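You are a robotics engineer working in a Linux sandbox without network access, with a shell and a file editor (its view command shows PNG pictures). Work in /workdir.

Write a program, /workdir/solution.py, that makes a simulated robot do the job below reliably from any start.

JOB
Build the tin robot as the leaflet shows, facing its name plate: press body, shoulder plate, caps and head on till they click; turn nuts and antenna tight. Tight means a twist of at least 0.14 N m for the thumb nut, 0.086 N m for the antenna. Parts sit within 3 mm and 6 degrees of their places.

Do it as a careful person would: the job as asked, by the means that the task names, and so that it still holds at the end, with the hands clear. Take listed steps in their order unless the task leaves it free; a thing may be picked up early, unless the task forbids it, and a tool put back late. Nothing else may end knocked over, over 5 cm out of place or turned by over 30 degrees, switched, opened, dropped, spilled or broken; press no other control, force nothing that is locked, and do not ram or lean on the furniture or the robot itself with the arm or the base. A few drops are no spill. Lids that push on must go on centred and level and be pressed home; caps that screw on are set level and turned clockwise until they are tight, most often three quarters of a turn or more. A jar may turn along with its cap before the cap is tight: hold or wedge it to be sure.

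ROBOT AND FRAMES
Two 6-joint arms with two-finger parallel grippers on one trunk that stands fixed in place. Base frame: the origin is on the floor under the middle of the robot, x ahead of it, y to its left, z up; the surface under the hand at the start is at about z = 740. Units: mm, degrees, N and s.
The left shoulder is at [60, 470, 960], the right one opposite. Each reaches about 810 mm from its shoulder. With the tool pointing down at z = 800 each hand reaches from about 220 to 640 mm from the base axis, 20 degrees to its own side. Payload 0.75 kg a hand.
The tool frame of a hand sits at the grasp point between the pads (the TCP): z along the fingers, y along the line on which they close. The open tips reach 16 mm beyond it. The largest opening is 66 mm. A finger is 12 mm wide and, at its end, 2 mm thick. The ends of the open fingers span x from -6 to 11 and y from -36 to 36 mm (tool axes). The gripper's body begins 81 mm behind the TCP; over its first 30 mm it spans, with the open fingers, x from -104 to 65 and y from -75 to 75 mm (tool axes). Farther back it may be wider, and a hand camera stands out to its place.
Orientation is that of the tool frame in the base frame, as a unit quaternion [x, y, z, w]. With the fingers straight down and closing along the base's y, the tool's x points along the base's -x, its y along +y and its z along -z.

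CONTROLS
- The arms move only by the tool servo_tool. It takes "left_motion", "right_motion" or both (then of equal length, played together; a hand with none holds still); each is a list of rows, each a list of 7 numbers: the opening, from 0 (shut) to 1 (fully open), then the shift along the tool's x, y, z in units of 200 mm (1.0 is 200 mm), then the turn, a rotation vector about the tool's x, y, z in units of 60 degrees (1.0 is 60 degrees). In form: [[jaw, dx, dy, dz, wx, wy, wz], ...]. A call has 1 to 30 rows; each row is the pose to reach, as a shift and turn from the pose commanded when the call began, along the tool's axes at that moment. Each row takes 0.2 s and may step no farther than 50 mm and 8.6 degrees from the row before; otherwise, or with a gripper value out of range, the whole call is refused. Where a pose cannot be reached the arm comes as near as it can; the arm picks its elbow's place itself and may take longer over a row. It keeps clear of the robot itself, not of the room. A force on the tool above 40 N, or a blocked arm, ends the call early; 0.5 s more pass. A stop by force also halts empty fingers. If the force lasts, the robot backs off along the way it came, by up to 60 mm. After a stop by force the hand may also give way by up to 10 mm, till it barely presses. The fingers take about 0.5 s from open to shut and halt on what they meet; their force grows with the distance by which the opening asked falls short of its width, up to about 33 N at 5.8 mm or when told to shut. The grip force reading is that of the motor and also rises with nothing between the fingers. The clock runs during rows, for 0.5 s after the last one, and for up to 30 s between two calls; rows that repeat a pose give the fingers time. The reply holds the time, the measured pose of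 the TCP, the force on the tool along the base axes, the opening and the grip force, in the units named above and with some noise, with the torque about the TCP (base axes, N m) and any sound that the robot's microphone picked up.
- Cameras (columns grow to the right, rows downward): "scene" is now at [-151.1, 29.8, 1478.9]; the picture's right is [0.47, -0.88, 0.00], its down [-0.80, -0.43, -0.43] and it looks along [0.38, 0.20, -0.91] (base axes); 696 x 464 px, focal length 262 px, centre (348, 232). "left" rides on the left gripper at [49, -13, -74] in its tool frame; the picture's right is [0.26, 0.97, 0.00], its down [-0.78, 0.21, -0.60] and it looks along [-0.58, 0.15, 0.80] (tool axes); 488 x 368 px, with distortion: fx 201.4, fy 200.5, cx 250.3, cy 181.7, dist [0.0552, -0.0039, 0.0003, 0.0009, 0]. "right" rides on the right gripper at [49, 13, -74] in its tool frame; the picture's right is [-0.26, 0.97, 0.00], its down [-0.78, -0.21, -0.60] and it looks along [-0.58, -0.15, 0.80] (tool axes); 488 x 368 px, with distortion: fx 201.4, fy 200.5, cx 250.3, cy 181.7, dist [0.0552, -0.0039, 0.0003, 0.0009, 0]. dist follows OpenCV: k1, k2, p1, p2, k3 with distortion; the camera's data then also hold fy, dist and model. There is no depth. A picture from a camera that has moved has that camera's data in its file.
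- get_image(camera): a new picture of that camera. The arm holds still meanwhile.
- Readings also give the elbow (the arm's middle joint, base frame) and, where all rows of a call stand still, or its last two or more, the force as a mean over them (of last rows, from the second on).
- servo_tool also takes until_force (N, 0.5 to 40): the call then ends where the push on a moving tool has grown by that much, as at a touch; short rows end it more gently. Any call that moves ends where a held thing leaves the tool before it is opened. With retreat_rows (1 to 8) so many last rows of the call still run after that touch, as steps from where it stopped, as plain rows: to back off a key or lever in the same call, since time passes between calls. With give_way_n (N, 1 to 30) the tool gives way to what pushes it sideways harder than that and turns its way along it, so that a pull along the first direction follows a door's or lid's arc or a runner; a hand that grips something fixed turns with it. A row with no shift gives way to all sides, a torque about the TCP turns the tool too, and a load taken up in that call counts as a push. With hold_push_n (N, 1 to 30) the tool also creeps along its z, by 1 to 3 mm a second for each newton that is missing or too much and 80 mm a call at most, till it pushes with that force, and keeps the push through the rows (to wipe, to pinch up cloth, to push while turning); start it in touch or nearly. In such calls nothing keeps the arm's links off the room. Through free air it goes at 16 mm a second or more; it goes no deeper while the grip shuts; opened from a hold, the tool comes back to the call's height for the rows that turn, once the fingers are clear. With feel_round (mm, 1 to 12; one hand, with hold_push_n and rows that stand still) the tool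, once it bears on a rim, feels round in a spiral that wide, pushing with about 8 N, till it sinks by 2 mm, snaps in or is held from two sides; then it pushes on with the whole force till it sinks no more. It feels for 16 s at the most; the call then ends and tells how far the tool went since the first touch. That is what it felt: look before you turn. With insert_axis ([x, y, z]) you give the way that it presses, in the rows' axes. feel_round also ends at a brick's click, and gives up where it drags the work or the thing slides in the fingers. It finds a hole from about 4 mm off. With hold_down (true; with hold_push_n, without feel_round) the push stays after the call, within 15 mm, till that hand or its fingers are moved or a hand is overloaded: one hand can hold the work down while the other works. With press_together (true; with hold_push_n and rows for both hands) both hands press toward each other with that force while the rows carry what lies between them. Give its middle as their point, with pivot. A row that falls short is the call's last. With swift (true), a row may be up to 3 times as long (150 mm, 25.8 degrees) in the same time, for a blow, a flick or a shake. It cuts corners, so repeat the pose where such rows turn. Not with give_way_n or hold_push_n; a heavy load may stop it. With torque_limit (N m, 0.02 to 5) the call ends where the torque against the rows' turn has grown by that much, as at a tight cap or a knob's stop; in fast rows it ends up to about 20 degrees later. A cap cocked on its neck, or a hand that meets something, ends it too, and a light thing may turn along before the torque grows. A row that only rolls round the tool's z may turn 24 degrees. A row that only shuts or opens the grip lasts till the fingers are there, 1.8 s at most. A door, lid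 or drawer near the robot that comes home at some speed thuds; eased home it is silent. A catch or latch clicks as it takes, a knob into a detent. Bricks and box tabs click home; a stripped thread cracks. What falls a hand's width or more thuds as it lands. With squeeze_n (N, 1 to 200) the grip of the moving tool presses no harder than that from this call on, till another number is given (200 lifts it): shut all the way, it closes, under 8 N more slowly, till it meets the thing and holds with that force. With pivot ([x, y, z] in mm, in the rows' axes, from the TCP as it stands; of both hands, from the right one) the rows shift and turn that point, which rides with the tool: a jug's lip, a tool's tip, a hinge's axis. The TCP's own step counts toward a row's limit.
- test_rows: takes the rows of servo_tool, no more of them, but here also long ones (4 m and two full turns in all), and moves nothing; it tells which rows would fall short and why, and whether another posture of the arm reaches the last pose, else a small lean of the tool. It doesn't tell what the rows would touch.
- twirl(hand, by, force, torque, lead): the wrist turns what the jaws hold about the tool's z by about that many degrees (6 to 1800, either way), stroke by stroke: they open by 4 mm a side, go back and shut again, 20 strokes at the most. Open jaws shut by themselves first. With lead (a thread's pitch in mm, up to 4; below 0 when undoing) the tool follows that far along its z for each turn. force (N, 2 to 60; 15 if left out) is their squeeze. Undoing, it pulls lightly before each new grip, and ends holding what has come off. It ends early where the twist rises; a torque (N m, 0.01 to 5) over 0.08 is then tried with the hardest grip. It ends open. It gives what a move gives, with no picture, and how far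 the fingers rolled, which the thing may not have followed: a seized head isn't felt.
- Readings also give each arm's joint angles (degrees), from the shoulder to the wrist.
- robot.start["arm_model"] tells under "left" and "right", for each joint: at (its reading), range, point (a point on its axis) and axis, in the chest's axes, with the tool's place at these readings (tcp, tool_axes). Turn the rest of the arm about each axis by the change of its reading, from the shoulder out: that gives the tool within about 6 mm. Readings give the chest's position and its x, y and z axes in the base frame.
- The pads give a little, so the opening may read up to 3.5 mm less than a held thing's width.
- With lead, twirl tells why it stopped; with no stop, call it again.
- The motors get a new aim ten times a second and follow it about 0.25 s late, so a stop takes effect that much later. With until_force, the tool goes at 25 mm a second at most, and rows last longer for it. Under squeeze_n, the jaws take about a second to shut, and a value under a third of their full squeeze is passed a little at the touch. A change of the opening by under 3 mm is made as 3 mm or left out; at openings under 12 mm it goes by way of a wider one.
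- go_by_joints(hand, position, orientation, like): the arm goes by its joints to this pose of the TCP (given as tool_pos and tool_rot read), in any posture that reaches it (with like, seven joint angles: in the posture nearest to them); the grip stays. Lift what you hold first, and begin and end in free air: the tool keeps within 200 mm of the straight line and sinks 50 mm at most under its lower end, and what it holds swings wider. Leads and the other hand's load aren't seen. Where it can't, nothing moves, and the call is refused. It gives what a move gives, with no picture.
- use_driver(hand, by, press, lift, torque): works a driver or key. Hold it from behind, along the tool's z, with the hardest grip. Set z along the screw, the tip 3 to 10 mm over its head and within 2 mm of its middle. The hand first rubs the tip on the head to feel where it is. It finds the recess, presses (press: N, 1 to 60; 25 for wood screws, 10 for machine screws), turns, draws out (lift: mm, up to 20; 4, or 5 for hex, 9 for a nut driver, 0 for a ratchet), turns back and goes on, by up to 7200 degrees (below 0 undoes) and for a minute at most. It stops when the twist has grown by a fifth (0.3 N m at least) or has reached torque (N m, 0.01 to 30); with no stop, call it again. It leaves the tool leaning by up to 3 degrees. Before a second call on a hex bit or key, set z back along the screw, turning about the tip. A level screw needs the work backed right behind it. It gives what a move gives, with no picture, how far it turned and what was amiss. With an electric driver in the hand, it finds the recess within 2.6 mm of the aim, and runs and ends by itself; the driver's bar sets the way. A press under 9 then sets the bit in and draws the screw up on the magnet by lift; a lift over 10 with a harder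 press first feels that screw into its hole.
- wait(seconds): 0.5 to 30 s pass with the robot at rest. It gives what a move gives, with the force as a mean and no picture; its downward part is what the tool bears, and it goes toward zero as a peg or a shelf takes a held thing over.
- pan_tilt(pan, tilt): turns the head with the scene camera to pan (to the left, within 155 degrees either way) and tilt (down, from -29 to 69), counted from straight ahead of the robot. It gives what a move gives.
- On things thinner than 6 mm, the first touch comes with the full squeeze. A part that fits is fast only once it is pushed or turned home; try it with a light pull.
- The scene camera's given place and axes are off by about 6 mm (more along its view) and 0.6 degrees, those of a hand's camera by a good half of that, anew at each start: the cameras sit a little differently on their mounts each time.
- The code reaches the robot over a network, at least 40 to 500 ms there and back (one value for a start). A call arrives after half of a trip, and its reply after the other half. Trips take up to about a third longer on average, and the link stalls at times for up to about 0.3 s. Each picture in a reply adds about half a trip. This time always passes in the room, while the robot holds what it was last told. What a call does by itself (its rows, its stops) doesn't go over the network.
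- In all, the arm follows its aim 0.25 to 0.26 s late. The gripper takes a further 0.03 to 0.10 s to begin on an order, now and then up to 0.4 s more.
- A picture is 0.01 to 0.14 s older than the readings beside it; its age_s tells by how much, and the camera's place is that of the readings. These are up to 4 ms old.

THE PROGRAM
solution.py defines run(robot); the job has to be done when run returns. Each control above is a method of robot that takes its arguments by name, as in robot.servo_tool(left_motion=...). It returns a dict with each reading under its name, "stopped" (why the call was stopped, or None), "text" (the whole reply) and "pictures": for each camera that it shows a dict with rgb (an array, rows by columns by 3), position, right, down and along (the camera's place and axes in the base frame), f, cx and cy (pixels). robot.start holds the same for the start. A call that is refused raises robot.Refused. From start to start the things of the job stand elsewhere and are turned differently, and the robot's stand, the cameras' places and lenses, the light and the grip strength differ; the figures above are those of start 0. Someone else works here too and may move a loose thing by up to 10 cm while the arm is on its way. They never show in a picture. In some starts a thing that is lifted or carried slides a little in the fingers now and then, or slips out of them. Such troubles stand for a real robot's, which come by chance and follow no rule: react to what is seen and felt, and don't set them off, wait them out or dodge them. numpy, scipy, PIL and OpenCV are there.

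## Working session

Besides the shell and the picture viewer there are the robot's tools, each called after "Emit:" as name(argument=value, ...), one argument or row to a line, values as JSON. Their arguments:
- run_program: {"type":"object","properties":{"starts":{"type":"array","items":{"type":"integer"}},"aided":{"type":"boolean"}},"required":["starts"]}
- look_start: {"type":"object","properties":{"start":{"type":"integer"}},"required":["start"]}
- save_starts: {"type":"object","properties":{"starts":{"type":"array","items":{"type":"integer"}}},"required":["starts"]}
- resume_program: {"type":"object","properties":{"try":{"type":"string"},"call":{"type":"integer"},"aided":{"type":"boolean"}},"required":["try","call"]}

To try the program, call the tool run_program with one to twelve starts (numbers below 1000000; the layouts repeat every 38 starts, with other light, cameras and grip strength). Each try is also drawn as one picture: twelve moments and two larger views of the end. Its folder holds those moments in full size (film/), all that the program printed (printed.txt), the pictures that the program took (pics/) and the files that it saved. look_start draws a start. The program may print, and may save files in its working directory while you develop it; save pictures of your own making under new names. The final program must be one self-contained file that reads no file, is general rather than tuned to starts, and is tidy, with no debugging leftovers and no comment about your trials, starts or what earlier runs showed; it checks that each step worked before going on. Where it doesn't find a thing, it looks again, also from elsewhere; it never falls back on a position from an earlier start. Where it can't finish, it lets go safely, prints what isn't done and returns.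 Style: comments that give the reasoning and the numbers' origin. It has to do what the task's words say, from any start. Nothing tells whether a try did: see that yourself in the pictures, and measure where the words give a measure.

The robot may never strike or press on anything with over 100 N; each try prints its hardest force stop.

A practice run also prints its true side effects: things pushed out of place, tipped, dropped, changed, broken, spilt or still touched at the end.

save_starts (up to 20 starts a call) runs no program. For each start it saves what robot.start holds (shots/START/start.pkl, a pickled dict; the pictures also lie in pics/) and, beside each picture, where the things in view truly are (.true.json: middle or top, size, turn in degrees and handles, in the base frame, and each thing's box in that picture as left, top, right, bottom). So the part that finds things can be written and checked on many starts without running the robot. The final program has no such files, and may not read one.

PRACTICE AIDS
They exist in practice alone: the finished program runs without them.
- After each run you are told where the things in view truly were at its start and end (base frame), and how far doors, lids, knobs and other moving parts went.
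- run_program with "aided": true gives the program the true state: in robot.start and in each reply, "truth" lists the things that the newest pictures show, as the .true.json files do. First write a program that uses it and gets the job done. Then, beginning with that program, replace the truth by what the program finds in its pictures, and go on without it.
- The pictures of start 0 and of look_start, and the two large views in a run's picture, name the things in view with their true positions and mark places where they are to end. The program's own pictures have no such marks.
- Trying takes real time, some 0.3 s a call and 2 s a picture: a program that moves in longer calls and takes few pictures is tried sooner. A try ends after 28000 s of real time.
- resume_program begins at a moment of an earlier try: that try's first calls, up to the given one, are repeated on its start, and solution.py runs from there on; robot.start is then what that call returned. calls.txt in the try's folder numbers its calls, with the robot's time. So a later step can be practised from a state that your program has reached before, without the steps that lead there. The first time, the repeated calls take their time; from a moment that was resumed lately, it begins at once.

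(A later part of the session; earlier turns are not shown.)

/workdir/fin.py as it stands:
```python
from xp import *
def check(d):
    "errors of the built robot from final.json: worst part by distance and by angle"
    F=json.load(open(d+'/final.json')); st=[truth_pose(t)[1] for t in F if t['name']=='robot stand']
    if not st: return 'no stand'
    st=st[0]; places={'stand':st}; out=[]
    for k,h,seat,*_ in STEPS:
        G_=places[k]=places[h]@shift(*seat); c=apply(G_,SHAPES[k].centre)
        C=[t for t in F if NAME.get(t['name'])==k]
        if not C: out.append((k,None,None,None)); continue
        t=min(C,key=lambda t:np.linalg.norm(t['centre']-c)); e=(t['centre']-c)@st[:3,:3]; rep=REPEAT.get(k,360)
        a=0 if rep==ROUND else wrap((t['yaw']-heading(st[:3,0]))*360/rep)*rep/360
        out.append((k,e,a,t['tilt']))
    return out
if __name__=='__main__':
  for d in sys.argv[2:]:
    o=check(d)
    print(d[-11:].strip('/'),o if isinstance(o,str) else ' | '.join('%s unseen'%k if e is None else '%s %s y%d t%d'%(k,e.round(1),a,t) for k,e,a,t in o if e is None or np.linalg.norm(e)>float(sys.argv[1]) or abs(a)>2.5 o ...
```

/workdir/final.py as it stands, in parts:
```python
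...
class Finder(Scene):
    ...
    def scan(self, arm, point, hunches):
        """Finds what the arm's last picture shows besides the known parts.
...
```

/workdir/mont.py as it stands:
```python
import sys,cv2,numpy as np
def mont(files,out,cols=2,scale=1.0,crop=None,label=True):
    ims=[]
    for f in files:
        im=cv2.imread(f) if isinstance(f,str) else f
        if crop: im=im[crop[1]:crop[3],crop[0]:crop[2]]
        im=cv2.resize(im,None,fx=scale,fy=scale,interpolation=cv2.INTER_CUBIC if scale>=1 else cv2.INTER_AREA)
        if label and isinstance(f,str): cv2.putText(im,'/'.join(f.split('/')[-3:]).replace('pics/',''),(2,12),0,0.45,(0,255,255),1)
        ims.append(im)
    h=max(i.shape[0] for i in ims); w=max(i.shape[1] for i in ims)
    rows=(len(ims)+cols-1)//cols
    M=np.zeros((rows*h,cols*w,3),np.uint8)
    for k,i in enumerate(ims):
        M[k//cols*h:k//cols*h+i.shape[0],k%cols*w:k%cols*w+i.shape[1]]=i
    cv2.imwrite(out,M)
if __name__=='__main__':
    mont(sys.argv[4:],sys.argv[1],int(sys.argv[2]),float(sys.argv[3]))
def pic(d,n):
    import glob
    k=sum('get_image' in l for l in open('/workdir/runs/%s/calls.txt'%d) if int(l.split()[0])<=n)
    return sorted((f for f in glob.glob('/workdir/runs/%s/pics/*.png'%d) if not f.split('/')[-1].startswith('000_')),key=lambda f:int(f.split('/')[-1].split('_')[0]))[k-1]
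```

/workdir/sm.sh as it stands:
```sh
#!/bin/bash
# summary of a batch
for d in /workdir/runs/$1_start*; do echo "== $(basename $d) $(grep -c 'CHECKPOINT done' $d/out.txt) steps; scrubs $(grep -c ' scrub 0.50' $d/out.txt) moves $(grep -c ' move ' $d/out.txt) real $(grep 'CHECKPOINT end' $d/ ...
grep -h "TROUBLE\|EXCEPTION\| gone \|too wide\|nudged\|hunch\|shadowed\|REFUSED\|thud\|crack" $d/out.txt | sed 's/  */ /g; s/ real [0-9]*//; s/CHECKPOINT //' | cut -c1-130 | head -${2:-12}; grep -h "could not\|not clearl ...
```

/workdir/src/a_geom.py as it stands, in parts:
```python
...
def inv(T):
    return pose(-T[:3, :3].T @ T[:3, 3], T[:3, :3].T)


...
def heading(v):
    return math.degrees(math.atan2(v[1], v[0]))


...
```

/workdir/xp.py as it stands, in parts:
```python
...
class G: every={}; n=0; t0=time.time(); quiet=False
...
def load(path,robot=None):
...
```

Emit:
run_program(
  starts=[3018,3514,57,60,61,64,65,66],
  aided=true,
)

```text
start 3018: the program ran to its end; ended at 2236 s after 1052 calls; force stops 0; side effects: none; picture: runs/068_start3018/film.png
truly, at the start (base frame, mm): robot stand middle [514.0, 9.0, 790.0], turned 5.0 degrees; robot foot middle [584.0, 195.0, 748.0], turned 165.0 degrees; robot leg middle [479.0, -92.0, 763.0], turned -62.0 degrees; robot foot middle [414.0, 238.0, 748.0], turned 107.0 degrees; robot leg middle [571.0, 374.0, 763.0], turned 167.0 degrees; hip plate middle [379.0, 333.0, 745.0], turned 101.0 degrees; spring motor middle [704.0, 397.0, 757.0], turned 93.0 degrees; chest panel middle [494.0, 261.0, 761.0], turned -92.0 degrees; winding key middle [492.0, 187.0, 763.0], turned -92.0 degrees; robot arm middle [295.0, -68.0, 748.0], turned -14.0 degrees; robot arm middle [385.0, -224.0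, 748.0], turned 94.0 degrees; neck ring middle [399.0, -141.0, 745.0], turned -95.0 degrees; crown disc middle [303.0, 42.0, 745.0], turned -143.0 degrees; thumb nut middle [310.0, 133.0, 747.0], turned -85.0 degrees; thumb nut middle [257.0, 257.0, 747.0], turned -103.0 degrees; robot body middle [452.0, 438.0, 768.0], turned 14.0 degrees
truly, at the end (base frame, mm): robot stand middle [343.0, 200.0, 790.0], turned -53.0 degrees; robot foot middle [353.0, 178.0, 764.0], turned -52.0 degrees; robot leg middle [335.0, 221.0, 795.0], turned 30.0 degrees; robot foot middle [326.0, 214.0, 764.0], turned -53.0 degrees; robot leg middle [362.0, 185.0, 795.0], turned 83.0 degrees; hip plate middle [349.0, 203.0, 823.0], turned 127.0 degrees; chest panel middle [331.0, 190.0, 869.0], turned -53.0 degrees; robot arm middle [291.0, 224.0, 909.0], turned -54.0 degrees; robot arm middle [352.0, 142.0, 909.0], turned -53.0 degrees; crown disc middle [349.0, 203.0, 955.0], turned -167.0 degrees; robot body middle [349.0, 203.0, 859.0], turned -53.0 degrees; shoulder plate middle [349.0, 203.0, 907.0], turned 127.0 degrees; shoulder cap middle [318.0, 244.0, 925.0], turned -112.0 degrees; shoulder cap middle [379.0, 162.0, 925.0], turned -18.0 degrees; robot head middle [348.0, 203.0, 940.0], turned -52.0 degrees; antenna middle [348.0, 204.0, 983.0], turned -8.0 degrees
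Trouble: the stand is not where it was.
Trouble: no hand can get at the nut.
Trouble: the left arm was stopped: stopped in row 4 (left hand): the held thing left the tool; the commanded pose is now the measured one.
The robot is built.

start 3514: the program ran to its end; ended at 1818 s after 1044 calls; force stops 0; side effects: none; picture: runs/068_start3514/film.png
truly, at the start (base frame, mm): robot stand middle [561.0, 66.0, 790.0], turned -83.0 degrees; robot foot middle [339.0, 163.0, 748.0], turned 14.0 degrees; robot leg middle [453.0, 372.0, 763.0], turned 165.0 degrees; robot foot middle [393.0, 393.0, 748.0], turned -156.0 degrees; robot leg middle [453.0, 230.0, 763.0], turned 172.0 degrees; hip plate middle [539.0, 425.0, 745.0], turned -144.0 degrees; spring motor middle [436.0, 69.0, 757.0], turned 96.0 degrees; chest panel middle [603.0, 296.0, 761.0], turned -91.0 degrees; winding key middle [603.0, 222.0, 763.0], turned -91.0 degrees; robot arm middle [508.0, -244.0, 748.0], turned 67.0 degrees; robot arm middle [393.0, -400.0, 748.0], turned 170.0 degrees; neck ring middle [603.0, -192.0, 745.0], turned 179.0 degrees; crown disc middle [598.0, -353.0, 745.0], turned -173.0 degrees; thumb nut middle [404.0, 249.0, 747.0], turned -171.0 degrees; thumb nut middle [526.0, 286.0, 747.0], turned -38.0 degrees; robot body middle [461.0, -103.0, 768.0], turned -33.0 degrees
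truly, at the end (base frame, mm): robot stand middle [384.0, 236.0, 790.0], turned -25.0 degrees; robot foot middle [402.0, 222.0, 764.0], turned -25.0 degrees; robot leg middle [366.0, 251.0, 795.0], turned 128.0 degrees; robot foot middle [362.0, 240.0, 764.0], turned -25.0 degrees; hip plate middle [386.0, 241.0, 823.0], turned 154.0 degrees; chest panel middle [377.0, 222.0, 869.0], turned -26.0 degrees; winding key middle [521.0, 207.0, 742.0], turned 134.0 degrees; robot arm middle [326.0, 233.0, 909.0], turned -26.0 degrees; robot arm middle [418.0, 189.0, 909.0], turned -26.0 degrees; crown disc middle [386.0, 242.0, 954.0], turned -155.0 degrees; robot body middle [386.0, 241.0, 859.0], turned -26.0 degrees; shoulder plate middle [386.0, 241.0, 907.0], turned -26.0 degrees; shoulder cap middle [432.0, 219.0, 925.0], turned -175.0 degrees; shoulder cap middle [340.0, 263.0, 925.0], turned 121.0 degrees; robot head middle [386.0, 241.0, 939.0], turned -21.0 degrees; antenna middle [386.0, 242.0, 982.0], turned -107.0 degrees
Trouble: the left arm was stopped: stopped in row 1 (left hand): the held thing left the tool; the commanded pose is now the measured one.
Trouble: the left arm was stopped: stopped in row 3 (left hand): the held thing left the tool; the commanded pose is now the measured one.
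The head could not be set quite in its place.
The robot is built.

start 57: the program ran to its end; ended at 2053 s after 1110 calls; force stops 0; side effects: none; picture: runs/068_start57/film.png
truly, at the start (base frame, mm): robot stand middle [464.0, 100.0, 790.0], turned -90.0 degrees; robot foot middle [289.0, 192.0, 748.0], turned 59.0 degrees; robot leg middle [295.0, 547.0, 763.0], turned -142.0 degrees; robot foot middle [395.0, 236.0, 748.0], turned -149.0 degrees; robot leg middle [451.0, 384.0, 763.0], turned 87.0 degrees; hip plate middle [312.0, 351.0, 745.0], turned -58.0 degrees; spring motor middle [627.0, 468.0, 757.0], turned 79.0 degrees; chest panel middle [598.0, 313.0, 761.0], turned -94.0 degrees; winding key middle [593.0, 240.0, 763.0], turned -94.0 degrees; robot arm middle [631.0, -196.0, 748.0], turned 30.0 degrees; robot arm middle [420.0, -208.0, 748.0], turned 4.0 degrees; neck ring middle [527.0, -288.0, 745.0], turned 3.0 degrees; crown disc middle [321.0, -170.0, 745.0], turned 45.0 degrees; thumb nut middle [517.0, 401.0, 747.0], turned 121.0 degrees; thumb nut middle [512.0, 230.0, 747.0], turned -88.0 degrees; robot body middle [463.0, 529.0, 768.0], turned 102.0 degrees
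truly, at the end (base frame, mm): robot stand middle [417.0, 205.0, 790.0], turned -59.0 degrees; robot foot middle [401.0, 220.0, 764.0], turned -58.0 degrees; robot leg middle [410.0, 227.0, 795.0], turned 113.0 degrees; robot foot middle [423.0, 183.0, 764.0], turned -59.0 degrees; robot leg middle [433.0, 189.0, 795.0], turned 9.0 degrees; hip plate middle [422.0, 208.0, 823.0], turned -59.0 degrees; chest panel middle [404.0, 197.0, 869.0], turned -59.0 degrees; robot arm middle [420.0, 147.0, 909.0], turned -58.0 degrees; robot arm middle [367.0, 234.0, 909.0], turned -58.0 degrees; crown disc middle [422.0, 208.0, 955.0], turned 34.0 degrees; robot body middle [422.0, 208.0, 859.0], turned -59.0 degrees; shoulder plate middle [422.0, 208.0, 907.0], turned 121.0 degrees; shoulder cap middle [396.0, 251.0, 925.0], turned 23.0 degrees; shoulder cap middle [448.0, 164.0, 925.0], turned 50.0 degrees; robot head middle [422.0, 208.0, 940.0], turned -58.0 degrees; antenna middle [423.0, 209.0, 983.0], turned 41.0 degrees
Trouble: the left arm was stopped: stopped in row 4 (left hand): the held thing left the tool; the commanded pose is now the measured one.
The key is not clearly seen in its place, but it is nowhere else.
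The robot is built.

start 60: the program ran to its end; ended at 1669 s after 998 calls; force stops 0; side effects: none; picture: runs/068_start60/film.png
truly, at the start (base frame, mm): robot stand middle [471.0, 55.0, 790.0], turned -21.0 degrees; robot foot middle [328.0, 340.0, 748.0], turned -76.0 degrees; robot leg middle [603.0, 12.0, 763.0], turned 16.0 degrees; robot foot middle [329.0, 3.0, 748.0], turned -18.0 degrees; robot leg middle [483.0, 348.0, 763.0], turned 9.0 degrees; hip plate middle [429.0, 196.0, 745.0], turned 57.0 degrees; spring motor middle [331.0, 416.0, 757.0], turned -90.0 degrees; chest panel middle [550.0, 290.0, 761.0], turned -90.0 degrees; winding key middle [550.0, 216.0, 763.0], turned -90.0 degrees; robot arm middle [427.0, -409.0, 748.0], turned -169.0 degrees; robot arm middle [398.0, -282.0, 748.0], turned 62.0 degrees; neck ring middle [519.0, -401.0, 745.0], turned 126.0 degrees; crown disc middle [301.0, -242.0, 745.0], turned -175.0 degrees; thumb nut middle [523.0, -69.0, 747.0], turned -57.0 degrees; thumb nut middle [565.0, -121.0, 747.0], turned 80.0 degrees; robot body middle [444.0, 450.0, 768.0], turned 8.0 degrees
truly, at the end (base frame, mm): robot stand middle [349.0, 211.0, 790.0], turned -40.0 degrees; robot foot middle [328.0, 221.0, 764.0], turned -40.0 degrees; robot leg middle [370.0, 202.0, 795.0], turned -122.0 degrees; robot foot middle [362.0, 193.0, 764.0], turned -40.0 degrees; robot leg middle [336.0, 230.0, 795.0], turned -46.0 degrees; hip plate middle [353.0, 216.0, 823.0], turned 140.0 degrees; chest panel middle [339.0, 200.0, 869.0], turned -40.0 degrees; robot arm middle [370.0, 158.0, 909.0], turned -40.0 degrees; robot arm middle [293.0, 223.0, 909.0], turned -38.0 degrees; crown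 disc middle [353.0, 217.0, 955.0], turned 177.0 degrees; robot body middle [353.0, 216.0, 859.0], turned -40.0 degrees; shoulder plate middle [353.0, 216.0, 907.0], turned -40.0 degrees; shoulder cap middle [314.0, 249.0, 925.0], turned -96.0 degrees; shoulder cap middle [392.0, 183.0, 925.0], turned 94.0 degrees; robot head middle [353.0, 216.0, 940.0], turned -38.0 degrees; antenna middle [353.0, 217.0, 983.0], turned -41.0 degrees
The robot is built.

start 61: the program ran to its end; ended at 2151 s after 979 calls; force stops 0; side effects: none; picture: runs/068_start61/film.png
truly, at the start (base frame, mm): robot stand middle [342.0, 64.0, 790.0], turned -101.0 degrees; robot foot middle [351.0, 484.0, 748.0], turned -158.0 degrees; robot leg middle [500.0, 13.0, 763.0], turned 171.0 degrees; robot foot middle [364.0, 259.0, 748.0], turned -179.0 degrees; robot leg middle [266.0, 409.0, 763.0], turned -63.0 degrees; hip plate middle [488.0, 80.0, 745.0], turned -175.0 degrees; spring motor middle [483.0, 240.0, 757.0], turned 176.0 degrees; chest panel middle [576.0, 360.0, 761.0], turned -91.0 degrees; winding key middle [574.0, 286.0, 763.0], turned -91.0 degrees; robot arm middle [384.0, -318.0, 748.0], turned 9.0 degrees; robot arm middle [495.0, -81.0, 748.0], turned 41.0 degrees; neck ring middle [485.0, 176.0, 745.0], turned -55.0 degrees; crown disc middle [293.0, -193.0, 745.0], turned -75.0 degrees; thumb nut middle [466.0, 554.0, 747.0], turned 58.0 degrees; thumb nut middle [415.0, 549.0, 747.0], turned -44.0 degrees; robot body middle [446.0, 419.0, 768.0], turned -40.0 degrees
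truly, at the end (base frame, mm): robot stand middle [366.0, 219.0, 790.0], turned -93.0 degrees; robot foot middle [361.0, 240.0, 764.0], turned -92.0 degrees; robot foot middle [359.0, 197.0, 764.0], turned -93.0 degrees; hip plate middle [371.0, 218.0, 823.0], turned 87.0 degrees; chest panel middle [350.0, 220.0, 869.0], turned -94.0 degrees; winding key middle [374.0, 179.0, 869.0], turned -92.0 degrees; robot arm middle [335.0, 170.0, 909.0], turned -94.0 degrees; robot arm middle [341.0, 272.0, 909.0], turned -95.0 degrees; neck ring middle [372.0, 218.0, 906.0], turned -118.0 degrees; crown disc middle [372.0, 218.0, 955.0], turned -93.0 degrees; robot body middle [371.0, 218.0, 859.0], turned -94.0 degrees; shoulder plate middle [371.0, 218.0, 907.0], turned -94.0 degrees; shoulder cap middle [375.0, 269.0, 925.0], turned 11.0 degrees; shoulder cap middle [368.0, 167.0, 925.0], turned 83.0 degrees; robot head middle [372.0, 218.0, 940.0], turned -93.0 degrees; antenna middle [373.0, 218.0, 983.0], turned -27.0 degrees
Trouble: the left arm was stopped: stopped in row 4 (left hand): the held thing left the tool; the commanded pose is now the measured one.
The robot is built.

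start 64: the program ran to its end; ended at 1695 s after 1003 calls; force stops 0; side effects: none; picture: runs/068_start64/film.png
truly, at the start (base frame, mm): robot stand middle [557.0, -1.0, 790.0], turned 179.0 degrees; robot foot middle [333.0, 426.0, 748.0], turned 93.0 degrees; robot leg middle [510.0, 106.0, 763.0], turned -115.0 degrees; robot foot middle [430.0, 214.0, 748.0], turned 114.0 degrees; robot leg middle [586.0, 134.0, 763.0], turned -2.0 degrees; hip plate middle [331.0, 344.0, 745.0], turned 129.0 degrees; spring motor middle [335.0, 518.0, 757.0], turned -29.0 degrees; chest panel middle [600.0, 340.0, 761.0], turned -90.0 degrees; winding key middle [600.0, 266.0, 763.0], turned -90.0 degrees; robot arm middle [468.0, -301.0, 748.0], turned 122.0 degrees; robot arm middle [401.0, -139.0, 748.0], turned -149.0 degrees; neck ring middle [421.0, -41.0, 745.0], turned 166.0 degrees; crown disc middle [636.0, -198.0, 745.0], turned 69.0 degrees; thumb nut middle [728.0, 410.0, 747.0], turned -124.0 degrees; thumb nut middle [432.0, 304.0, 747.0], turned -157.0 degrees; robot body middle [549.0, 494.0, 768.0], turned 65.0 degrees
truly, at the end (base frame, mm): robot stand middle [399.0, 181.0, 790.0], turned 115.0 degrees; robot foot middle [413.0, 163.0, 764.0], turned 115.0 degrees; robot leg middle [402.0, 158.0, 795.0], turned -164.0 degrees; robot foot middle [395.0, 203.0, 764.0], turned 115.0 degrees; robot leg middle [384.0, 199.0, 795.0], turned -71.0 degrees; hip plate middle [393.0, 179.0, 823.0], turned 115.0 degrees; winding key middle [375.0, 210.0, 869.0], turned 115.0 degrees; robot arm middle [402.0, 239.0, 909.0], turned 115.0 degrees; robot arm middle [445.0, 147.0, 909.0], turned 115.0 degrees; crown disc middle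 [393.0, 179.0, 955.0], turned 87.0 degrees; robot body middle [393.0, 179.0, 859.0], turned 115.0 degrees; shoulder plate middle [393.0, 179.0, 907.0], turned 115.0 degrees; shoulder cap middle [415.0, 133.0, 925.0], turned 172.0 degrees; shoulder cap middle [372.0, 225.0, 925.0], turned 57.0 degrees; robot head middle [393.0, 179.0, 940.0], turned 116.0 degrees; antenna middle [394.0, 179.0, 983.0], turned -53.0 degrees
Trouble: the stand is not where it was.
Trouble: the stand is not where it was.
The robot is built.

start 65: the program ran to its end; ended at 997 s after 571 calls; force stops 0; side effects: none; picture: runs/068_start65/film.png
truly, at the start (base frame, mm): robot stand middle [349.0, 154.0, 790.0], turned -140.0 degrees; robot foot middle [314.0, 352.0, 748.0], turned 64.0 degrees; robot leg middle [444.0, -86.0, 763.0], turned 45.0 degrees; robot foot middle [483.0, 522.0, 748.0], turned -66.0 degrees; robot leg middle [561.0, 85.0, 763.0], turned 130.0 degrees; hip plate middle [326.0, 444.0, 745.0], turned -143.0 degrees; spring motor middle [475.0, 187.0, 757.0], turned 28.0 degrees; chest panel middle [572.0, 406.0, 761.0], turned -92.0 degrees; winding key middle [570.0, 332.0, 763.0], turned -92.0 degrees; robot arm middle [341.0, -311.0, 748.0], turned 4.0 degrees; robot arm middle [548.0, -344.0, 748.0], turned 165.0 degrees; neck ring middle [334.0, -17.0, 745.0], turned -88.0 degrees; crown disc middle [516.0, -21.0, 745.0], turned -117.0 degrees; thumb nut middle [552.0, 258.0, 747.0], turned -73.0 degrees; thumb nut middle [346.0, 572.0, 747.0], turned -8.0 degrees; robot body middle [414.0, 318.0, 768.0], turned 80.0 degrees
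truly, at the end (base frame, mm): robot stand middle [367.0, 221.0, 790.0], turned -118.0 degrees; robot foot middle [372.0, 243.0, 764.0], turned -118.0 degrees; robot leg middle [362.0, 198.0, 795.0], turned 27.0 degrees; robot foot middle [352.0, 204.0, 764.0], turned -117.0 degrees; hip plate middle [373.0, 218.0, 823.0], turned 63.0 degrees; spring motor middle [475.0, 187.0, 757.0], turned 28.0 degrees; chest panel middle [572.0, 406.0, 761.0], turned -92.0 degrees; winding key middle [570.0, 332.0, 763.0], turned -92.0 degrees; robot arm middle [341.0, -311.0, 748.0], turned 4.0 degrees; robot arm middle [548.0, -344.0, 748.0], turned 165.0 degrees; neck ring middle [334.0, -17.0, 745.0], turned -88.0 degrees; crown disc middle [516.0, -21.0, 745.0], turned -117.0 degrees; robot body middle [373.0, 221.0, 860.0], turned 63.0 degrees; shoulder plate middle [328.0, -134.0, 758.0], turned 91.0 degrees; shoulder cap middle [523.0, -218.0, 747.0], turned -126.0 degrees; shoulder cap middle [549.0, -114.0, 747.0], turned -56.0 degrees
Trouble: the left arm was stopped: stopped in row 3 (left hand): the held thing left the tool; the commanded pose is now the measured one.
Trouble: the body does not click.
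Trouble: the body does not click.
Trouble: the body does not click.
Trouble: the body does not click.
Trouble: the body does not click.
Trouble: the body does not click.
Trouble: the body does not click.
Trouble: the body does not click.
Giving up, as it failed 9 times over. Not done: body, motor, key, panel, shoulder, arm, arm, cap, cap, ring, head, crown, antenna.

start 66: the program ran to its end; ended at 1816 s after 1021 calls; force stops 0; side effects: none; picture: runs/068_start66/film.png
truly, at the start (base frame, mm): robot stand middle [483.0, 19.0, 790.0], turned 127.0 degrees; robot foot middle [319.0, 183.0, 748.0], turned -113.0 degrees; robot leg middle [601.0, 358.0, 763.0], turned 167.0 degrees; robot foot middle [328.0, -17.0, 748.0], turned -111.0 degrees; robot leg middle [631.0, 269.0, 763.0], turned 83.0 degrees; hip plate middle [365.0, 382.0, 745.0], turned 25.0 degrees; spring motor middle [320.0, 65.0, 757.0], turned -69.0 degrees; chest panel middle [542.0, 270.0, 761.0], turned -95.0 degrees; winding key middle [535.0, 196.0, 763.0], turned -95.0 degrees; robot arm middle [569.0, -278.0, 748.0], turned 133.0 degrees; robot arm middle [371.0, -336.0, 748.0], turned -53.0 degrees; neck ring middle [497.0, -172.0, 745.0], turned 71.0 degrees; crown disc middle [597.0, -152.0, 745.0], turned -69.0 degrees; thumb nut middle [681.0, 166.0, 747.0], turned -51.0 degrees; robot body middle [412.0, 243.0, 768.0], turned 8.0 degrees; shoulder plate middle [388.0, -170.0, 758.0], turned -140.0 degrees
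truly, at the end (base frame, mm): robot stand middle [340.0, 229.0, 790.0], turned 86.0 degrees; robot foot middle [344.0, 207.0, 764.0], turned 86.0 degrees; robot leg middle [332.0, 207.0, 795.0], turned 90.0 degrees; robot foot middle [347.0, 250.0, 764.0], turned 86.0 degrees; hip plate middle [334.0, 230.0, 823.0], turned -94.0 degrees; robot arm middle [371.0, 279.0, 909.0], turned 86.0 degrees; robot arm middle [364.0, 177.0, 909.0], turned 86.0 degrees; neck ring middle [335.0, 230.0, 906.0], turned 169.0 degrees; crown disc middle [335.0, 229.0, 955.0], turned -66.0 degrees; robot body middle [334.0, 230.0, 859.0], turned 86.0 degrees; shoulder plate middle [334.0, 230.0, 907.0], turned -94.0 degrees; shoulder cap middle [331.0, 179.0, 925.0], turned 179.0 degrees; shoulder cap middle [338.0, 281.0, 925.0], turned 106.0 degrees; robot head middle [335.0, 230.0, 940.0], turned 87.0 degrees; antenna middle [335.0, 230.0, 983.0], turned -30.0 degrees; slotted parts holder middle [538.0, 230.0, 753.0], turned -95.0 degrees
Trouble: the stand is not where it was.
The robot is built.
```

```bash
cd /workdir; ./sm.sh 068 10; grep -h " audit " runs/068*/out.txt | cut -c1-260
```

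```text
== 068_start3018 20 steps; scrubs 0 moves 37 real 3148
160 TROUBLE the stand is not where it was
318 TROUBLE no hand can get at the nut
628 TROUBLE the left arm was stopped: stopped in row 4 (left hand): the held thing left the tool; the commanded pose is now the me
1033 nudged head 0.98 [-0.28 -0. 0. 0.53 1.17 -4.38] [ 4.7 -4.9 -1.4]
8_start3018 nut unseen | nut unseen | motor unseen | key [ 1.4  0.5 -0.8] y0 t3 | head unseen | antenna unseen
== 068_start3514 20 steps; scrubs 0 moves 38 real 2595
240 TROUBLE the left arm was stopped: stopped in row 1 (left hand): the held thing left the tool; the commanded pose is now the me
284 TROUBLE the left arm was stopped: stopped in row 3 (left hand): the held thing left the tool; the commanded pose is now the me
1013 nudged head 0.69 [-0.07 0.09 0. 0.46 -1.05 -4.22] [-6.2 3.7 0.9]
1019 nudged head 0.94 [-0.1 -0.22 0. -0.03 0.07 2.69] [ 1.6 -1.1 11. ]
1025 nudged head 0.51 [-0.09 -0.04 0. 0.13 -0.1 -3.15] [ 1.6 -2.3 10.6]
The head could not be set quite in its place.
8_start3514 nut unseen | nut unseen | motor unseen | key [ 100.    21.8 -127.8] y158 t90 | arm [-1.3 -1.9  1. ] y-1 t1 | head [-0.3 -0.6  0.5] y3 t1 | antenna unseen
== 068_start57 20 steps; scrubs 0 moves 36 real 2968
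120 shadowed antenna [597.51 74.68 747.28]
242 TROUBLE the left arm was stopped: stopped in row 4 (left hand): the held thing left the tool; the commanded pose is now the me
1090 nudged head 0.91 [-0.03 0.47 0. 0.06 -0.96 -3.74] [-4.6 4.3 0.2]
The key is not clearly seen in its place, but it is nowhere else.
068_start57 nut unseen | nut unseen | motor unseen | key [ 0.3  0.8 -0.8] y0 t3 | arm [ 1.4 -1.6  1. ] y0 t1 | head unseen | antenna unseen
== 068_start60 20 steps; scrubs 0 moves 36 real 2439
979 nudged head 1.07 [-0.19 -0.01 0. 0.76 -0.25 -4.86] [-3.1 2.2 7. ]
068_start60 nut unseen | nut unseen | motor unseen | key [-0.7  0.6 -0.8] y-1 t3 | head unseen | antenna unseen
== 068_start61 20 steps; scrubs 0 moves 33 real 2988
132 TROUBLE the left arm was stopped: stopped in row 4 (left hand): the held thing left the tool; the commanded pose is now the me
951 nudged head 1.17 [-0.29 0.15 0. -0.75 1.88 -2.89] [ 3.9 -3.8 0.2]
965 nudged key 4.89 [ 0. 0.84 -2.85 0.05 0.94 0.46] [ 7.2 -12. -3.5]
068_start61 leg [44.8 -0.8  0.3] y0 t0 | nut unseen | nut unseen | motor unseen | key [ 3.1  0.3 -0.8] y0 t3 | arm [-1.4 -2.1  1. ] y-1 t1
== 068_start64 20 steps; scrubs 0 moves 36 real 2473
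103 TROUBLE the stand is not where it was
121 TROUBLE the stand is not where it was
983 nudged head 0.48 [-0.04 0.09 0. -0.06 1.16 -4.55] [-5.4 5.3 1.3]
068_start64 nut unseen | nut unseen | motor unseen | key [ 0.  -0.3 -0.8] y0 t3 | panel unseen | antenna unseen
== 068_start65 7 steps; scrubs 0 moves 14 real 1391
413 TROUBLE the left arm was stopped: stopped in row 3 (left hand): the held thing left the tool; the commanded pose is now the me
487 TROUBLE the body does not click
497 TROUBLE the body does not click
508 TROUBLE the body does not click
518 TROUBLE the body does not click
529 TROUBLE the body does not click
539 TROUBLE the body does not click
550 TROUBLE the body does not click
560 TROUBLE the body does not click
Giving up, as it failed 9 times over. Not done: body, motor, key, panel, shoulder, arm, arm, cap, ca
068_start65 nut unseen | nut unseen | body [-2.9 -0.7  1.5] y-179 t178 | motor [ -20.7  101.6 -111.6] y145 t0 | key [-229.7  117.3 -106.8] y25 t0 | panel [-259.6  109.8 -109.1] y25 t0 | shoulder [ 331.8  126.2 -148. ] y28 t0 | arm [ 533.9  253.1 -160. ] y121 t0 | arm [ 429.9  253.1 -160. ] y121 t0 |
== 068_start66 20 steps; scrubs 0 moves 36 real 2650
96 TROUBLE the stand is not where it was
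1001 nudged head 0.75 [ 0.1 -0.22 0. 0.41 -2.58 -3.49] [ 3.5 -3.6 -0.2]
068_start66 nut unseen | nut unseen | motor unseen | key [ 1.  -0.2 -0.8] y0 t3 | arm [ 1.8 -1.3  1. ] y0 t1
1027 audit {'foot': np.float64(0.82), 'hip': np.float64(0.83), 'arm': np.float64(0.73), 'crown': np.float64(0.86), 'key': np.float64(0.65)}
1007 audit {'foot': np.float64(0.83), 'hip': np.float64(0.84), 'arm': np.float64(0.66), 'crown': np.float64(0.86), 'leg': np.float64(0.71)}
1006 audit {'foot': np.float64(0.83), 'hip': np.float64(0.82), 'arm': np.float64(0.72), 'crown': np.float64(0.86), 'leg': np.float64(0.8), 'key': np.float64(0.39)}
973 audit {'foot': np.float64(0.77), 'hip': np.float64(0.79), 'arm': np.float64(0.67), 'crown': np.float64(0.86), 'key': np.float64(0.57)}
944 audit {'foot': np.float64(0.77), 'hip': np.float64(0.8), 'arm': np.float64(0.69), 'crown': np.float64(0.86), 'key': np.float64(0.6), 'leg': np.float64(0.81)}
977 audit {'foot': np.float64(0.85), 'hip': np.float64(0.83), 'key': np.float64(0.8), 'arm': np.float64(0.78), 'crown': np.float64(0.86), 'leg': np.float64(0.79)}
994 audit {'foot': np.float64(0.77), 'hip': np.float64(0.83), 'key': np.float64(0.76), 'arm': np.float64(0.79), 'crown': np.float64(0.86)}
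```

```bash
cd /workdir; grep "body" runs/068_start65/out.txt | grep -v " fit " | cut -c1-220 | head -30; awk '$1>=405 && $1<=470' runs/068_start65/out.txt | grep -v ' blob \|stops so far' | awk '!(/ fit / && $1==p){print} {if(/ fit /)p=$1}' | cut -c1-200
```

```text
12     blob 4271 [428. 311.] body y+ -100 g6218 q0.80 l0 | body y+ 79 g6207 q0.80 l0 | body y+ 167 g5697 q0.74 l-248
14     blob 10980 [405. 306.] body y+ 79 g14149 q0.95 l0 | body y+ -100 g14148 q0.95 l0 | body y+ 169 g13241 q0.81 l-1189
16     blob 6623 [419. 317.] body y+ 78 g7696 q0.96 l91 | body y+ -101 g7598 q0.95 l-91 | body y+ -9 g7391 q0.95 l-209
16   found body [410.38 312.44 767.96] [-0.  1.  0.] 79.02
66 move body left [-38. -12.  66.] 0 -50 0 [409.84 314.63 767.92] [445.46 386.96 744.86]
407 move body left [ 0.  0. 62.] 180 0 0 [439.99 387.56 775.98] False
422 lead [452.49 403.89 752.  ] 1 0 ['body']
424     blob 9871 [442. 382.] body z- -111 g11470 q0.90 l0 | body z+ 68 g11475 q0.90 l0 | body z+ -111 g11481 q0.90 l-154
426     blob 6026 [451. 400.] body z- 67 g6962 q0.95 l88 | body z- -112 g6839 q0.94 l-88
426   found body [437.41 388.77 775.96] [ 0.  0. -1.] 67.49
428 move body left [-38. -12.   6.] 0 -130 0 [437.56 389.07 775.94] [471.13 408.09 768.  ]
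439 move body left [-38. -12.  66.] 180 50 0 [442.75 389.71 768.  ] [446.17 389.01 744.86]
452 move body left [ 0.  0. 62.] 0 0 0 [442.75 390.18 776.  ] False
458 CHECKPOINT held body real 1200
483 placed body 0.81 0.49 [-0.41  0.39  0.   -0.43 -1.74  0.34]
487 CHECKPOINT TROUBLE the body does not click real 1261
493 placed body 0.81 0.52 [-0.82 -0.15  0.   -0.61 -1.73  0.21]
497 CHECKPOINT TROUBLE the body does not click real 1278
504 placed body 0.80 0.61 [-0.85 -0.17  0.   -0.67 -1.76  0.14]
508 CHECKPOINT TROUBLE the body does not click real 1296
514 placed body 0.81 0.57 [-0.85 -0.15  0.   -0.7  -1.77  0.05]
518 CHECKPOINT TROUBLE the body does not click real 1313
525 placed body 0.81 0.55 [-0.86 -0.11  0.   -0.71 -1.77  0.02]
529 CHECKPOINT TROUBLE the body does not click real 1332
535 placed body 0.81 0.55 [-0.86 -0.14  0.   -0.66 -1.79 -0.  ]
539 CHECKPOINT TROUBLE the body does not click real 1350
546 placed body 0.80 0.54 [-0.86 -0.15  0.   -0.67 -1.81 -0.02]
550 CHECKPOINT TROUBLE the body does not click real 1369
556 placed body 0.81 0.51 [-0.85 -0.13  0.   -0.67 -1.81 -0.03]
560 CHECKPOINT TROUBLE the body does not click real 1387
406     fit l stand 0.85/100 foot 0.69/40 leg 0.00/0 leg 0.01/2 hip 0.75/179 nut 0.76/33 nut 0.68/55 jump 1.6
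406 CHECKPOINT done nut real 1107
406    truth [[21.8, 5.9, 88.8, 0.0, 0.0, 76.0], [-22.1, 5.3, 88.8, 0.0, 0.0, 53.0]]
407 move body left [ 0.  0. 62.] 180 0 0 [439.99 387.56 775.98] False
410     fit l body 0.77/234 jump 1.0
411   grasp miss [-1.53 -0.75  0.8   0.11  0.01  0.1 ] [0.7 0.4 2.2] [ 0.18  0.04  0.23 -0.01 -0.22  0.05]
413   >> servo_tool stopped in row 3 (left hand): the held thing left the tool; the commanded pose is now the measured one
413 CHECKPOINT TROUBLE the left arm was stopped: stopped in row 3 (left hand): the held thing left the tool; the commanded pose is now the measured one real 1116
418     fit l stand 0.77/123 foot 0.79/92 foot 0.74/101 leg 0.57/11 leg 0.62/13 hip 0.78/148 nut 0.71/36 nut 0.77/36 jump 1.5
422 lead [452.49 403.89 752.  ] 1 0 ['body']
424 CHECKPOINT view real 1128
424     fit l rack 0.81/76 key 0.61/36 panel 0.73/37 motor 0.84/23 jump 0.5
426 CHECKPOINT view real 1133
426     fit l rack 0.80/74 key 0.56/25 panel 0.68/17 jump 0.6
426   found body [437.41 388.77 775.96] [ 0.  0. -1.] 67.49
426 lead [437.41 388.77 775.96] 0 1 []
428 CHECKPOINT view real 1135
428     fit l rack 0.81/97 body 0.72/114 key 0.53/57 panel 0.46/4 jump 1.2
428 move body left [-38. -12.   6.] 0 -130 0 [437.56 389.07 775.94] [471.13 408.09 768.  ]
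430     fit l body 0.80/158 jump 0.7
431   grasp miss [ 0.97 -1.13 -2.76  0.11 -0.05  0.13] [ 8.7 -2.4 -3.2] [ 0.21  0.02  0.11  0.04 -0.1   0.04]
434     fit l body 0.84/111 jump 0.4
434   in hand [ 0.07 -1.3   2.22 -0.19  0.1   0.18] 3.50
436     fit l body 0.80/110 jump 0.5
436   in hand [ 0.15 -1.35  2.29 -0.09 -0.17  0.05] 3.50
437   set down miss [ 1.18  1.44 -1.77 -0.    0.19 -0.37] [-4.2  0.5  3.2]
439 move body left [-38. -12.  66.] 180 50 0 [442.75 389.71 768.  ] [446.17 389.01 744.86]
443     fit l body 0.80/189 jump 0.7
444   grasp miss [-1.57 -1.61 -1.11 -0.17 -0.03 -0.13] [-2.4  0.7  2.2] [ 0.25 -0.07 -0.    0.16 -0.1  -0.08]
447     fit l body 0.82/185 jump 1.7
447   in hand [-0.76 -1.69  0.08 -1.13  0.91 -0.51] 3.20
449     fit l body 0.84/185 jump 0.4
449   in hand [-0.7  -1.59  0.17 -0.98  0.92 -0.61] 3.20
450   set down miss [ 2.73  0.7   1.56 -0.    0.75  0.01] [-2.4  0.5  6.4]
452 move body left [ 0.  0. 62.] 0 0 0 [442.75 390.18 776.  ] False
454     fit l body 0.80/213 jump 2.0
455   grasp miss [ 0.86 -0.41  0.25 -0.06 -0.1  -0.29] [ 2.  -0.1  2.1] [ 0.2  -0.09  0.05  0.2  -0.16 -0.08]
458     fit l body 0.81/296 jump 0.7
458   in hand [ 0.8   0.84  2.02  0.89 -0.02 -0.31] 55.40
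458 CHECKPOINT held body real 1200
460     fit l body 0.77/297 hip 0.00/0 stand 0.83/20 foot 0.00/0 foot 0.00/0 leg 0.00/0 leg 0.00/0 nut 0.00/0 nut 0.00/0 jump 1.2
460   in hand [ 0.89  1.4   2.18  1.41 -0.18 -0.31] 55.40
464     fit lr body 0.74/387 hip 0.74/114 stand 0.71/104 foot 0.72/105 foot 0.70/42 leg 0.65/36 leg 0.68/50 nut 0.63/8 nut 0.51/13 jump 1.6
464   in hand [ 0.9   1.66  2.3   1.64 -0.21 -0.3 ] 55.40
464   lined up 12.08 [-0.61 -1.1   0.   -0.33 -0.02  0.1 ] [0.34 0.44 0.26 0.32 0.2  0.26]
465   peck depth 4.2 push 7.2 [-1.83  0.87  0.   -0.17  0.04 -0.1 ] [0. 0. 0.]
466   slid -0.50 1.55 [-2.23  1.35  0.    0.04  0.16 -0.11] 9.71
468     fit lr body 0.73/393 hip 0.73/83 stand 0.67/102 foot 0.71/105 foot 0.68/41 leg 0.67/35 leg 0.66/50 nut 0.00/0 nut 0.00/0 jump 1.4
468   in hand [ 2.16  1.61  2.55  1.62 -1.42 -0.14] 55.40
468   in place 2.05 [-0.76  1.17  0.   -0.02 -1.31  0.  ]
469   press 14 0.81 [-3.48  1.09  0.    0.08  0.12  0.04] [-2.   3.4 14.4] [2.47 2.44 0.79]
470   press 21 0.71 [-3.6   1.17  0.    0.14  0.21  0.04] [-1.1  3.7 17.2] [2.48 2.45 0.68]
```

```bash
cd /workdir; cat > t.py <<'E'
from mont import *
d='068_start65'
ims=[cv2.imread(pic(d,n))[0:260,100:400] for n in (410,424,426,428,454,464,443,430)]
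mont(ims,'v/a.png',4,1.25)
E
python t.py
```

```text
(no output)
```

View /workdir/v/a.png

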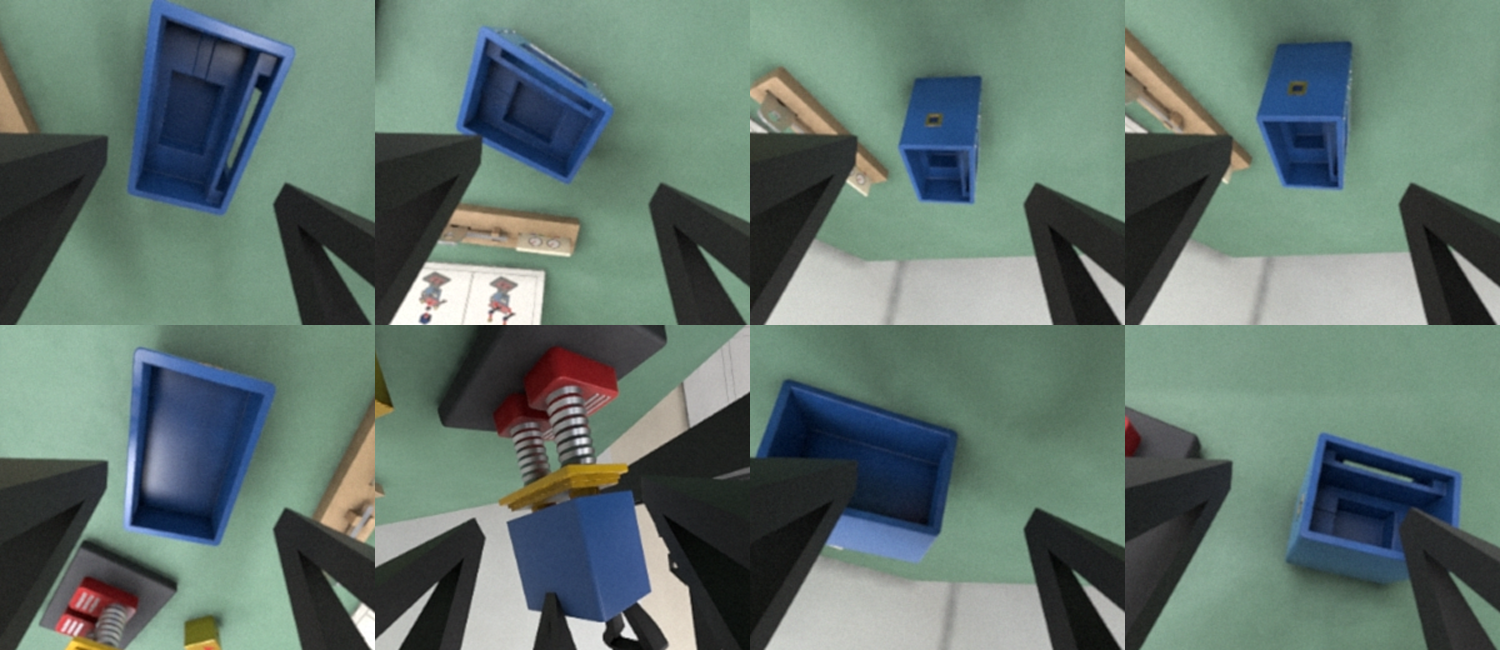

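```bash
cd /workdir; cat > t.py <<'E'
from xp import *
G.quiet=True
import dev
ims=[]
def nd(view,blob,best):
    print('    blob',len(blob))
    for d in best: print('%s %s %d g%d q%.2f s%.2f l%d'%(d.part.kind,d.rest[2,:3].round(1),heading((d.P@inv(d.rest))[:3,0]),d.gain,d.quality,d.support,d.lead))
    for d in best[:8]:
        pal=np.array([[90,140,90],[0,0,255],[200,80,0],[0,220,255],[0,120,255],[0,0,0],[160,160,160],[220,240,255],[90,140,200],[60,0,60],[30,30,30],[255,255,255]],np.uint8)
        c=blob.mean(0).astype(int); im=pal[d.colours][max(c[1]-70,0):c[1]+70,c[0]-70:c[0]+70]; ims.append(im)
dev.note_drafts=nd
for n in (424,426):
    sc=load('068_start65/ck_%d.pkl'%n)
    h=[]; p=sc.scan(sc.left,sc.point,h)
mont(ims,'v/a.png',8,1.3)
E
python t.py; sed -n '/^class Solid/,/^class Picture/p' src/c_vision.py src/a_geom.py | head -150
```

```text
    blob 9871
body [ 0.  0. -1.] 68 g11505 q0.90 s0.79 l-245
class Solid:
    """A convex solid, lofted through level outlines [(z, points), ...] from the bottom up.

    `outline` and `crease` tell how much its outline and its inner edges count in a fit."""

    def __init__(self, levels, colour, at=np.eye(4), crease=0.5, outline=1.0, hides=True):
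        self.colour, self.hides = colour, hides
        V = apply(at, np.concatenate([np.c_[p, np.full(len(p), z)] for z, p in levels]))
        m, n = len(levels), len(levels[0][1])
        faces = [[i * n + k, i * n + (k + 1) % n, (i + 1) * n + (k + 1) % n, (i + 1) * n + k]
                 for i in range(m - 1) for k in range(n)]
        faces += [list(range(n))[::-1], list(range((m - 1) * n, m * n))]
        normals = np.array([unit(np.cross(V[f], V[f[1:] + f[:1]]).sum(0)) for f in faces])
        normals *= np.sign(np.linalg.det(at))
        self.vertices, self.faces = V, faces
        self.planes = np.c_[normals, -(V @ normals.T).max(0)]
        sides = {}
        for j, f in enumerate(faces):
            for a, b in zip(f, f[1:] + f[:1]):
                sides.setdefault((min(a, b), max(a, b)), []).append(j)
        self.ends = V[np.array(list(sides))]
        self.sides = self.planes[np.array(list(sides.values()))]
        sharp = (self.sides[:, 0, :3] * self.sides[:, 1, :3]).sum(1) < math.cos(50 * RAD)
        self.weights = np.c_[np.full(len(sharp), outline), crease * sharp]


class Mark:
    """A hole or a printed figure on a face: a convex outline in the x-y plane of `at`, seen from +z.

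    With weight 0 it only counts where areas of colour are compared."""

    def __init__(self, points, colour, at, weight=1.0):
        self.colour, self.film = colour, Solid([(-0.3, points), (0.3, points)], colour, at)
        self.vertices = apply(at, np.c_[points, np.zeros(len(points))])
        self.ends = np.stack([self.vertices, np.roll(self.vertices, -1, 0)], 1)
        # Its plane is put 15 mm out, so that it only counts when it is not seen at a grazing angle.
        self.sides = np.tile(np.r_[at[:3, 2], -at[:3, 2] @ at[:3, 3] - 15], (len(points), 2, 1))
        self.weights = np.tile([0, weight], (len(points), 1))


def box(w, d, z0, z1, colour, x=0.0, y=0.0, corner=0.0, **kw):
    outline = rect(w, d, corner) + [x, y]
    return Solid([(z0, outline), (z1, outline)], colour, **kw)


def lathe(profile, colour, x=0.0, y=0.0, n=24, **kw):
    return Solid([(z, circle(r, n) + [x, y]) for z, r in profile], colour, **kw)


def rod(diameter, z0, z1, colour, x=0.0, y=0.0, **kw):
    return lathe([(z0, diameter / 2), (z1, diameter / 2)], colour, x, y, **kw)


def ball(diameter, z, colour, **kw):
    a = np.array([-75, -45, -15, 15, 45, 75]) * RAD
    return lathe(list(zip(z + 0.51 * diameter * np.sin(a), 0.51 * diameter * np.cos(a))), colour, n=12, **kw)


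class Shape:
    def __init__(self, *items):
        self.solids = [s for s in items if isinstance(s, Solid) and s.hides]
        self.films = [s.film for s in items if isinstance(s, Mark)]
        self.vertices = np.concatenate([s.vertices for s in items])
        self.low, self.high = self.vertices.min(0), self.vertices.max(0)
        self.centre = (self.low + self.high) / 2
        self.radius = np.linalg.norm(self.vertices - self.centre, axis=1).max()
        self.planes = np.concatenate([s.planes for s in self.solids])
        self.first_planes = np.cumsum([0] + [len(s.planes) for s in self.solids[:-1]])
        self.solid_colours = np.array([s.colour for s in self.solids])
        self.ends, self.sides, self.weights = (np.concatenate([getattr(s, k) for s in items])
                                               for k in ('ends', 'sides', 'weights'))
        each = [len(s.ends) for s in items]
        self.middles = np.repeat([s.vertices.mean(0) for s in items], each, axis=0)
        self.colours = np.repeat([s.colour for s in items], each)
        self.printed = np.repeat([isinstance(s, Mark) for s in items], each)

    @cached_property
    def painted(self):
        """The shape with its marks as thin solids, so that rays see them."""
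        return Shape(*self.solids, *self.films)

    @cached_property
    def balls(self):
        """Balls of 5 mm radius that fill the shape roughly, for when it is carried."""
        spans = [np.linspace(a + 4, b - 4, int((b - a) / 11) + 1) if b - a > 11 else [(a + b) / 2]
                 for a, b in zip(self.low, self.high)]
        grid = np.stack(np.meshgrid(*spans), -1).reshape(-1, 3)
        grid = grid[self.gaps(grid, np.zeros(len(grid))) < 4]
        return np.c_[grid, np.full(len(grid), 5.0)]

    def gaps(self, points, radii):
        """How far each ball is from the shape at the least; 30 stands for more."""
        gaps = np.full(len(points), 30.0)
        outside = np.linalg.norm(np.maximum(np.maximum(self.low - points, points - self.high), 0), axis=1)
        near = np.flatnonzero(outside - radii < 30)
        if len(near):
            heights = points[near] @ self.planes[:, :3].T + self.planes[:, 3]
            nearest = np.maximum.reduceat(heights, self.first_planes, axis=1).min(1)
            gaps[near] = np.minimum(np.where(outside[near] > 0, np.maximum(nearest, outside[near]), nearest) - radii[near], 30)
        return gaps

    def edge_weights(self, eye):
        facing = self.sides @ np.r_[eye, 1] > 0
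        return self.weights[:, 0] * (facing[:, 0] != facing[:, 1]) + self.weights[:, 1] * facing.all(1)

    def cast(self, eye, rays, margin=0.0):
        """For unit rays from the eye: the distance to the first solid (inf if none) and its colour."""
        depth, colour = np.full(len(rays), np.inf), np.zeros(len(rays), int)
        to_centre = self.centre - eye
        near = np.flatnonzero(to_centre @ to_centre - (rays @ to_centre) ** 2 < (self.radius + abs(margin)) ** 2)
        if len(near):
            rate = rays[near] @ self.planes[:, :3].T
            rate[np.abs(rate) < 1e-9] = 1e-9
            t = (margin - self.planes @ np.r_[eye, 1]) / rate
            enter = np.maximum.reduceat(np.where(rate < 0, t, 0), self.first_planes, axis=1)
            leave = np.minimum.reduceat(np.where(rate > 0, t, np.inf), self.first_planes, axis=1)
            enter[enter >= leave] = np.inf
            depth[near], colour[near] = enter.min(1), self.solid_colours[enter.argmin(1)]
        return depth, colourTraceback (most recent call last):
  File "/workdir/t.py", line 14, in <module>
    h=[]; p=sc.scan(sc.left,sc.point,h)
            ~~~~~~~^^^^^^^^^^^^^^^^^^^^
  File "/workdir/src/g_find.py", line 240, in scan
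    draft = self.identify(view, blob, fingers)
  File "/workdir/src/g_find.py", line 193, in identify
    note_drafts(view, blob, best)
    ~~~~~~~~~~~^^^^^^^^^^^^^^^^^^
  File "/workdir/t.py", line 7, in nd
    for d in best: print('%s %s %d g%d q%.2f s%.2f l%d'%(d.part.kind,d.rest[2,:3].round(1),heading((d.P@inv(d.rest))[:3,0]),d.gain,d.quality,d.support,d.lead))
                                                                                                                                             ^^^^^^^^^
AttributeError: 'Draft' object has no attribute 'support'
```

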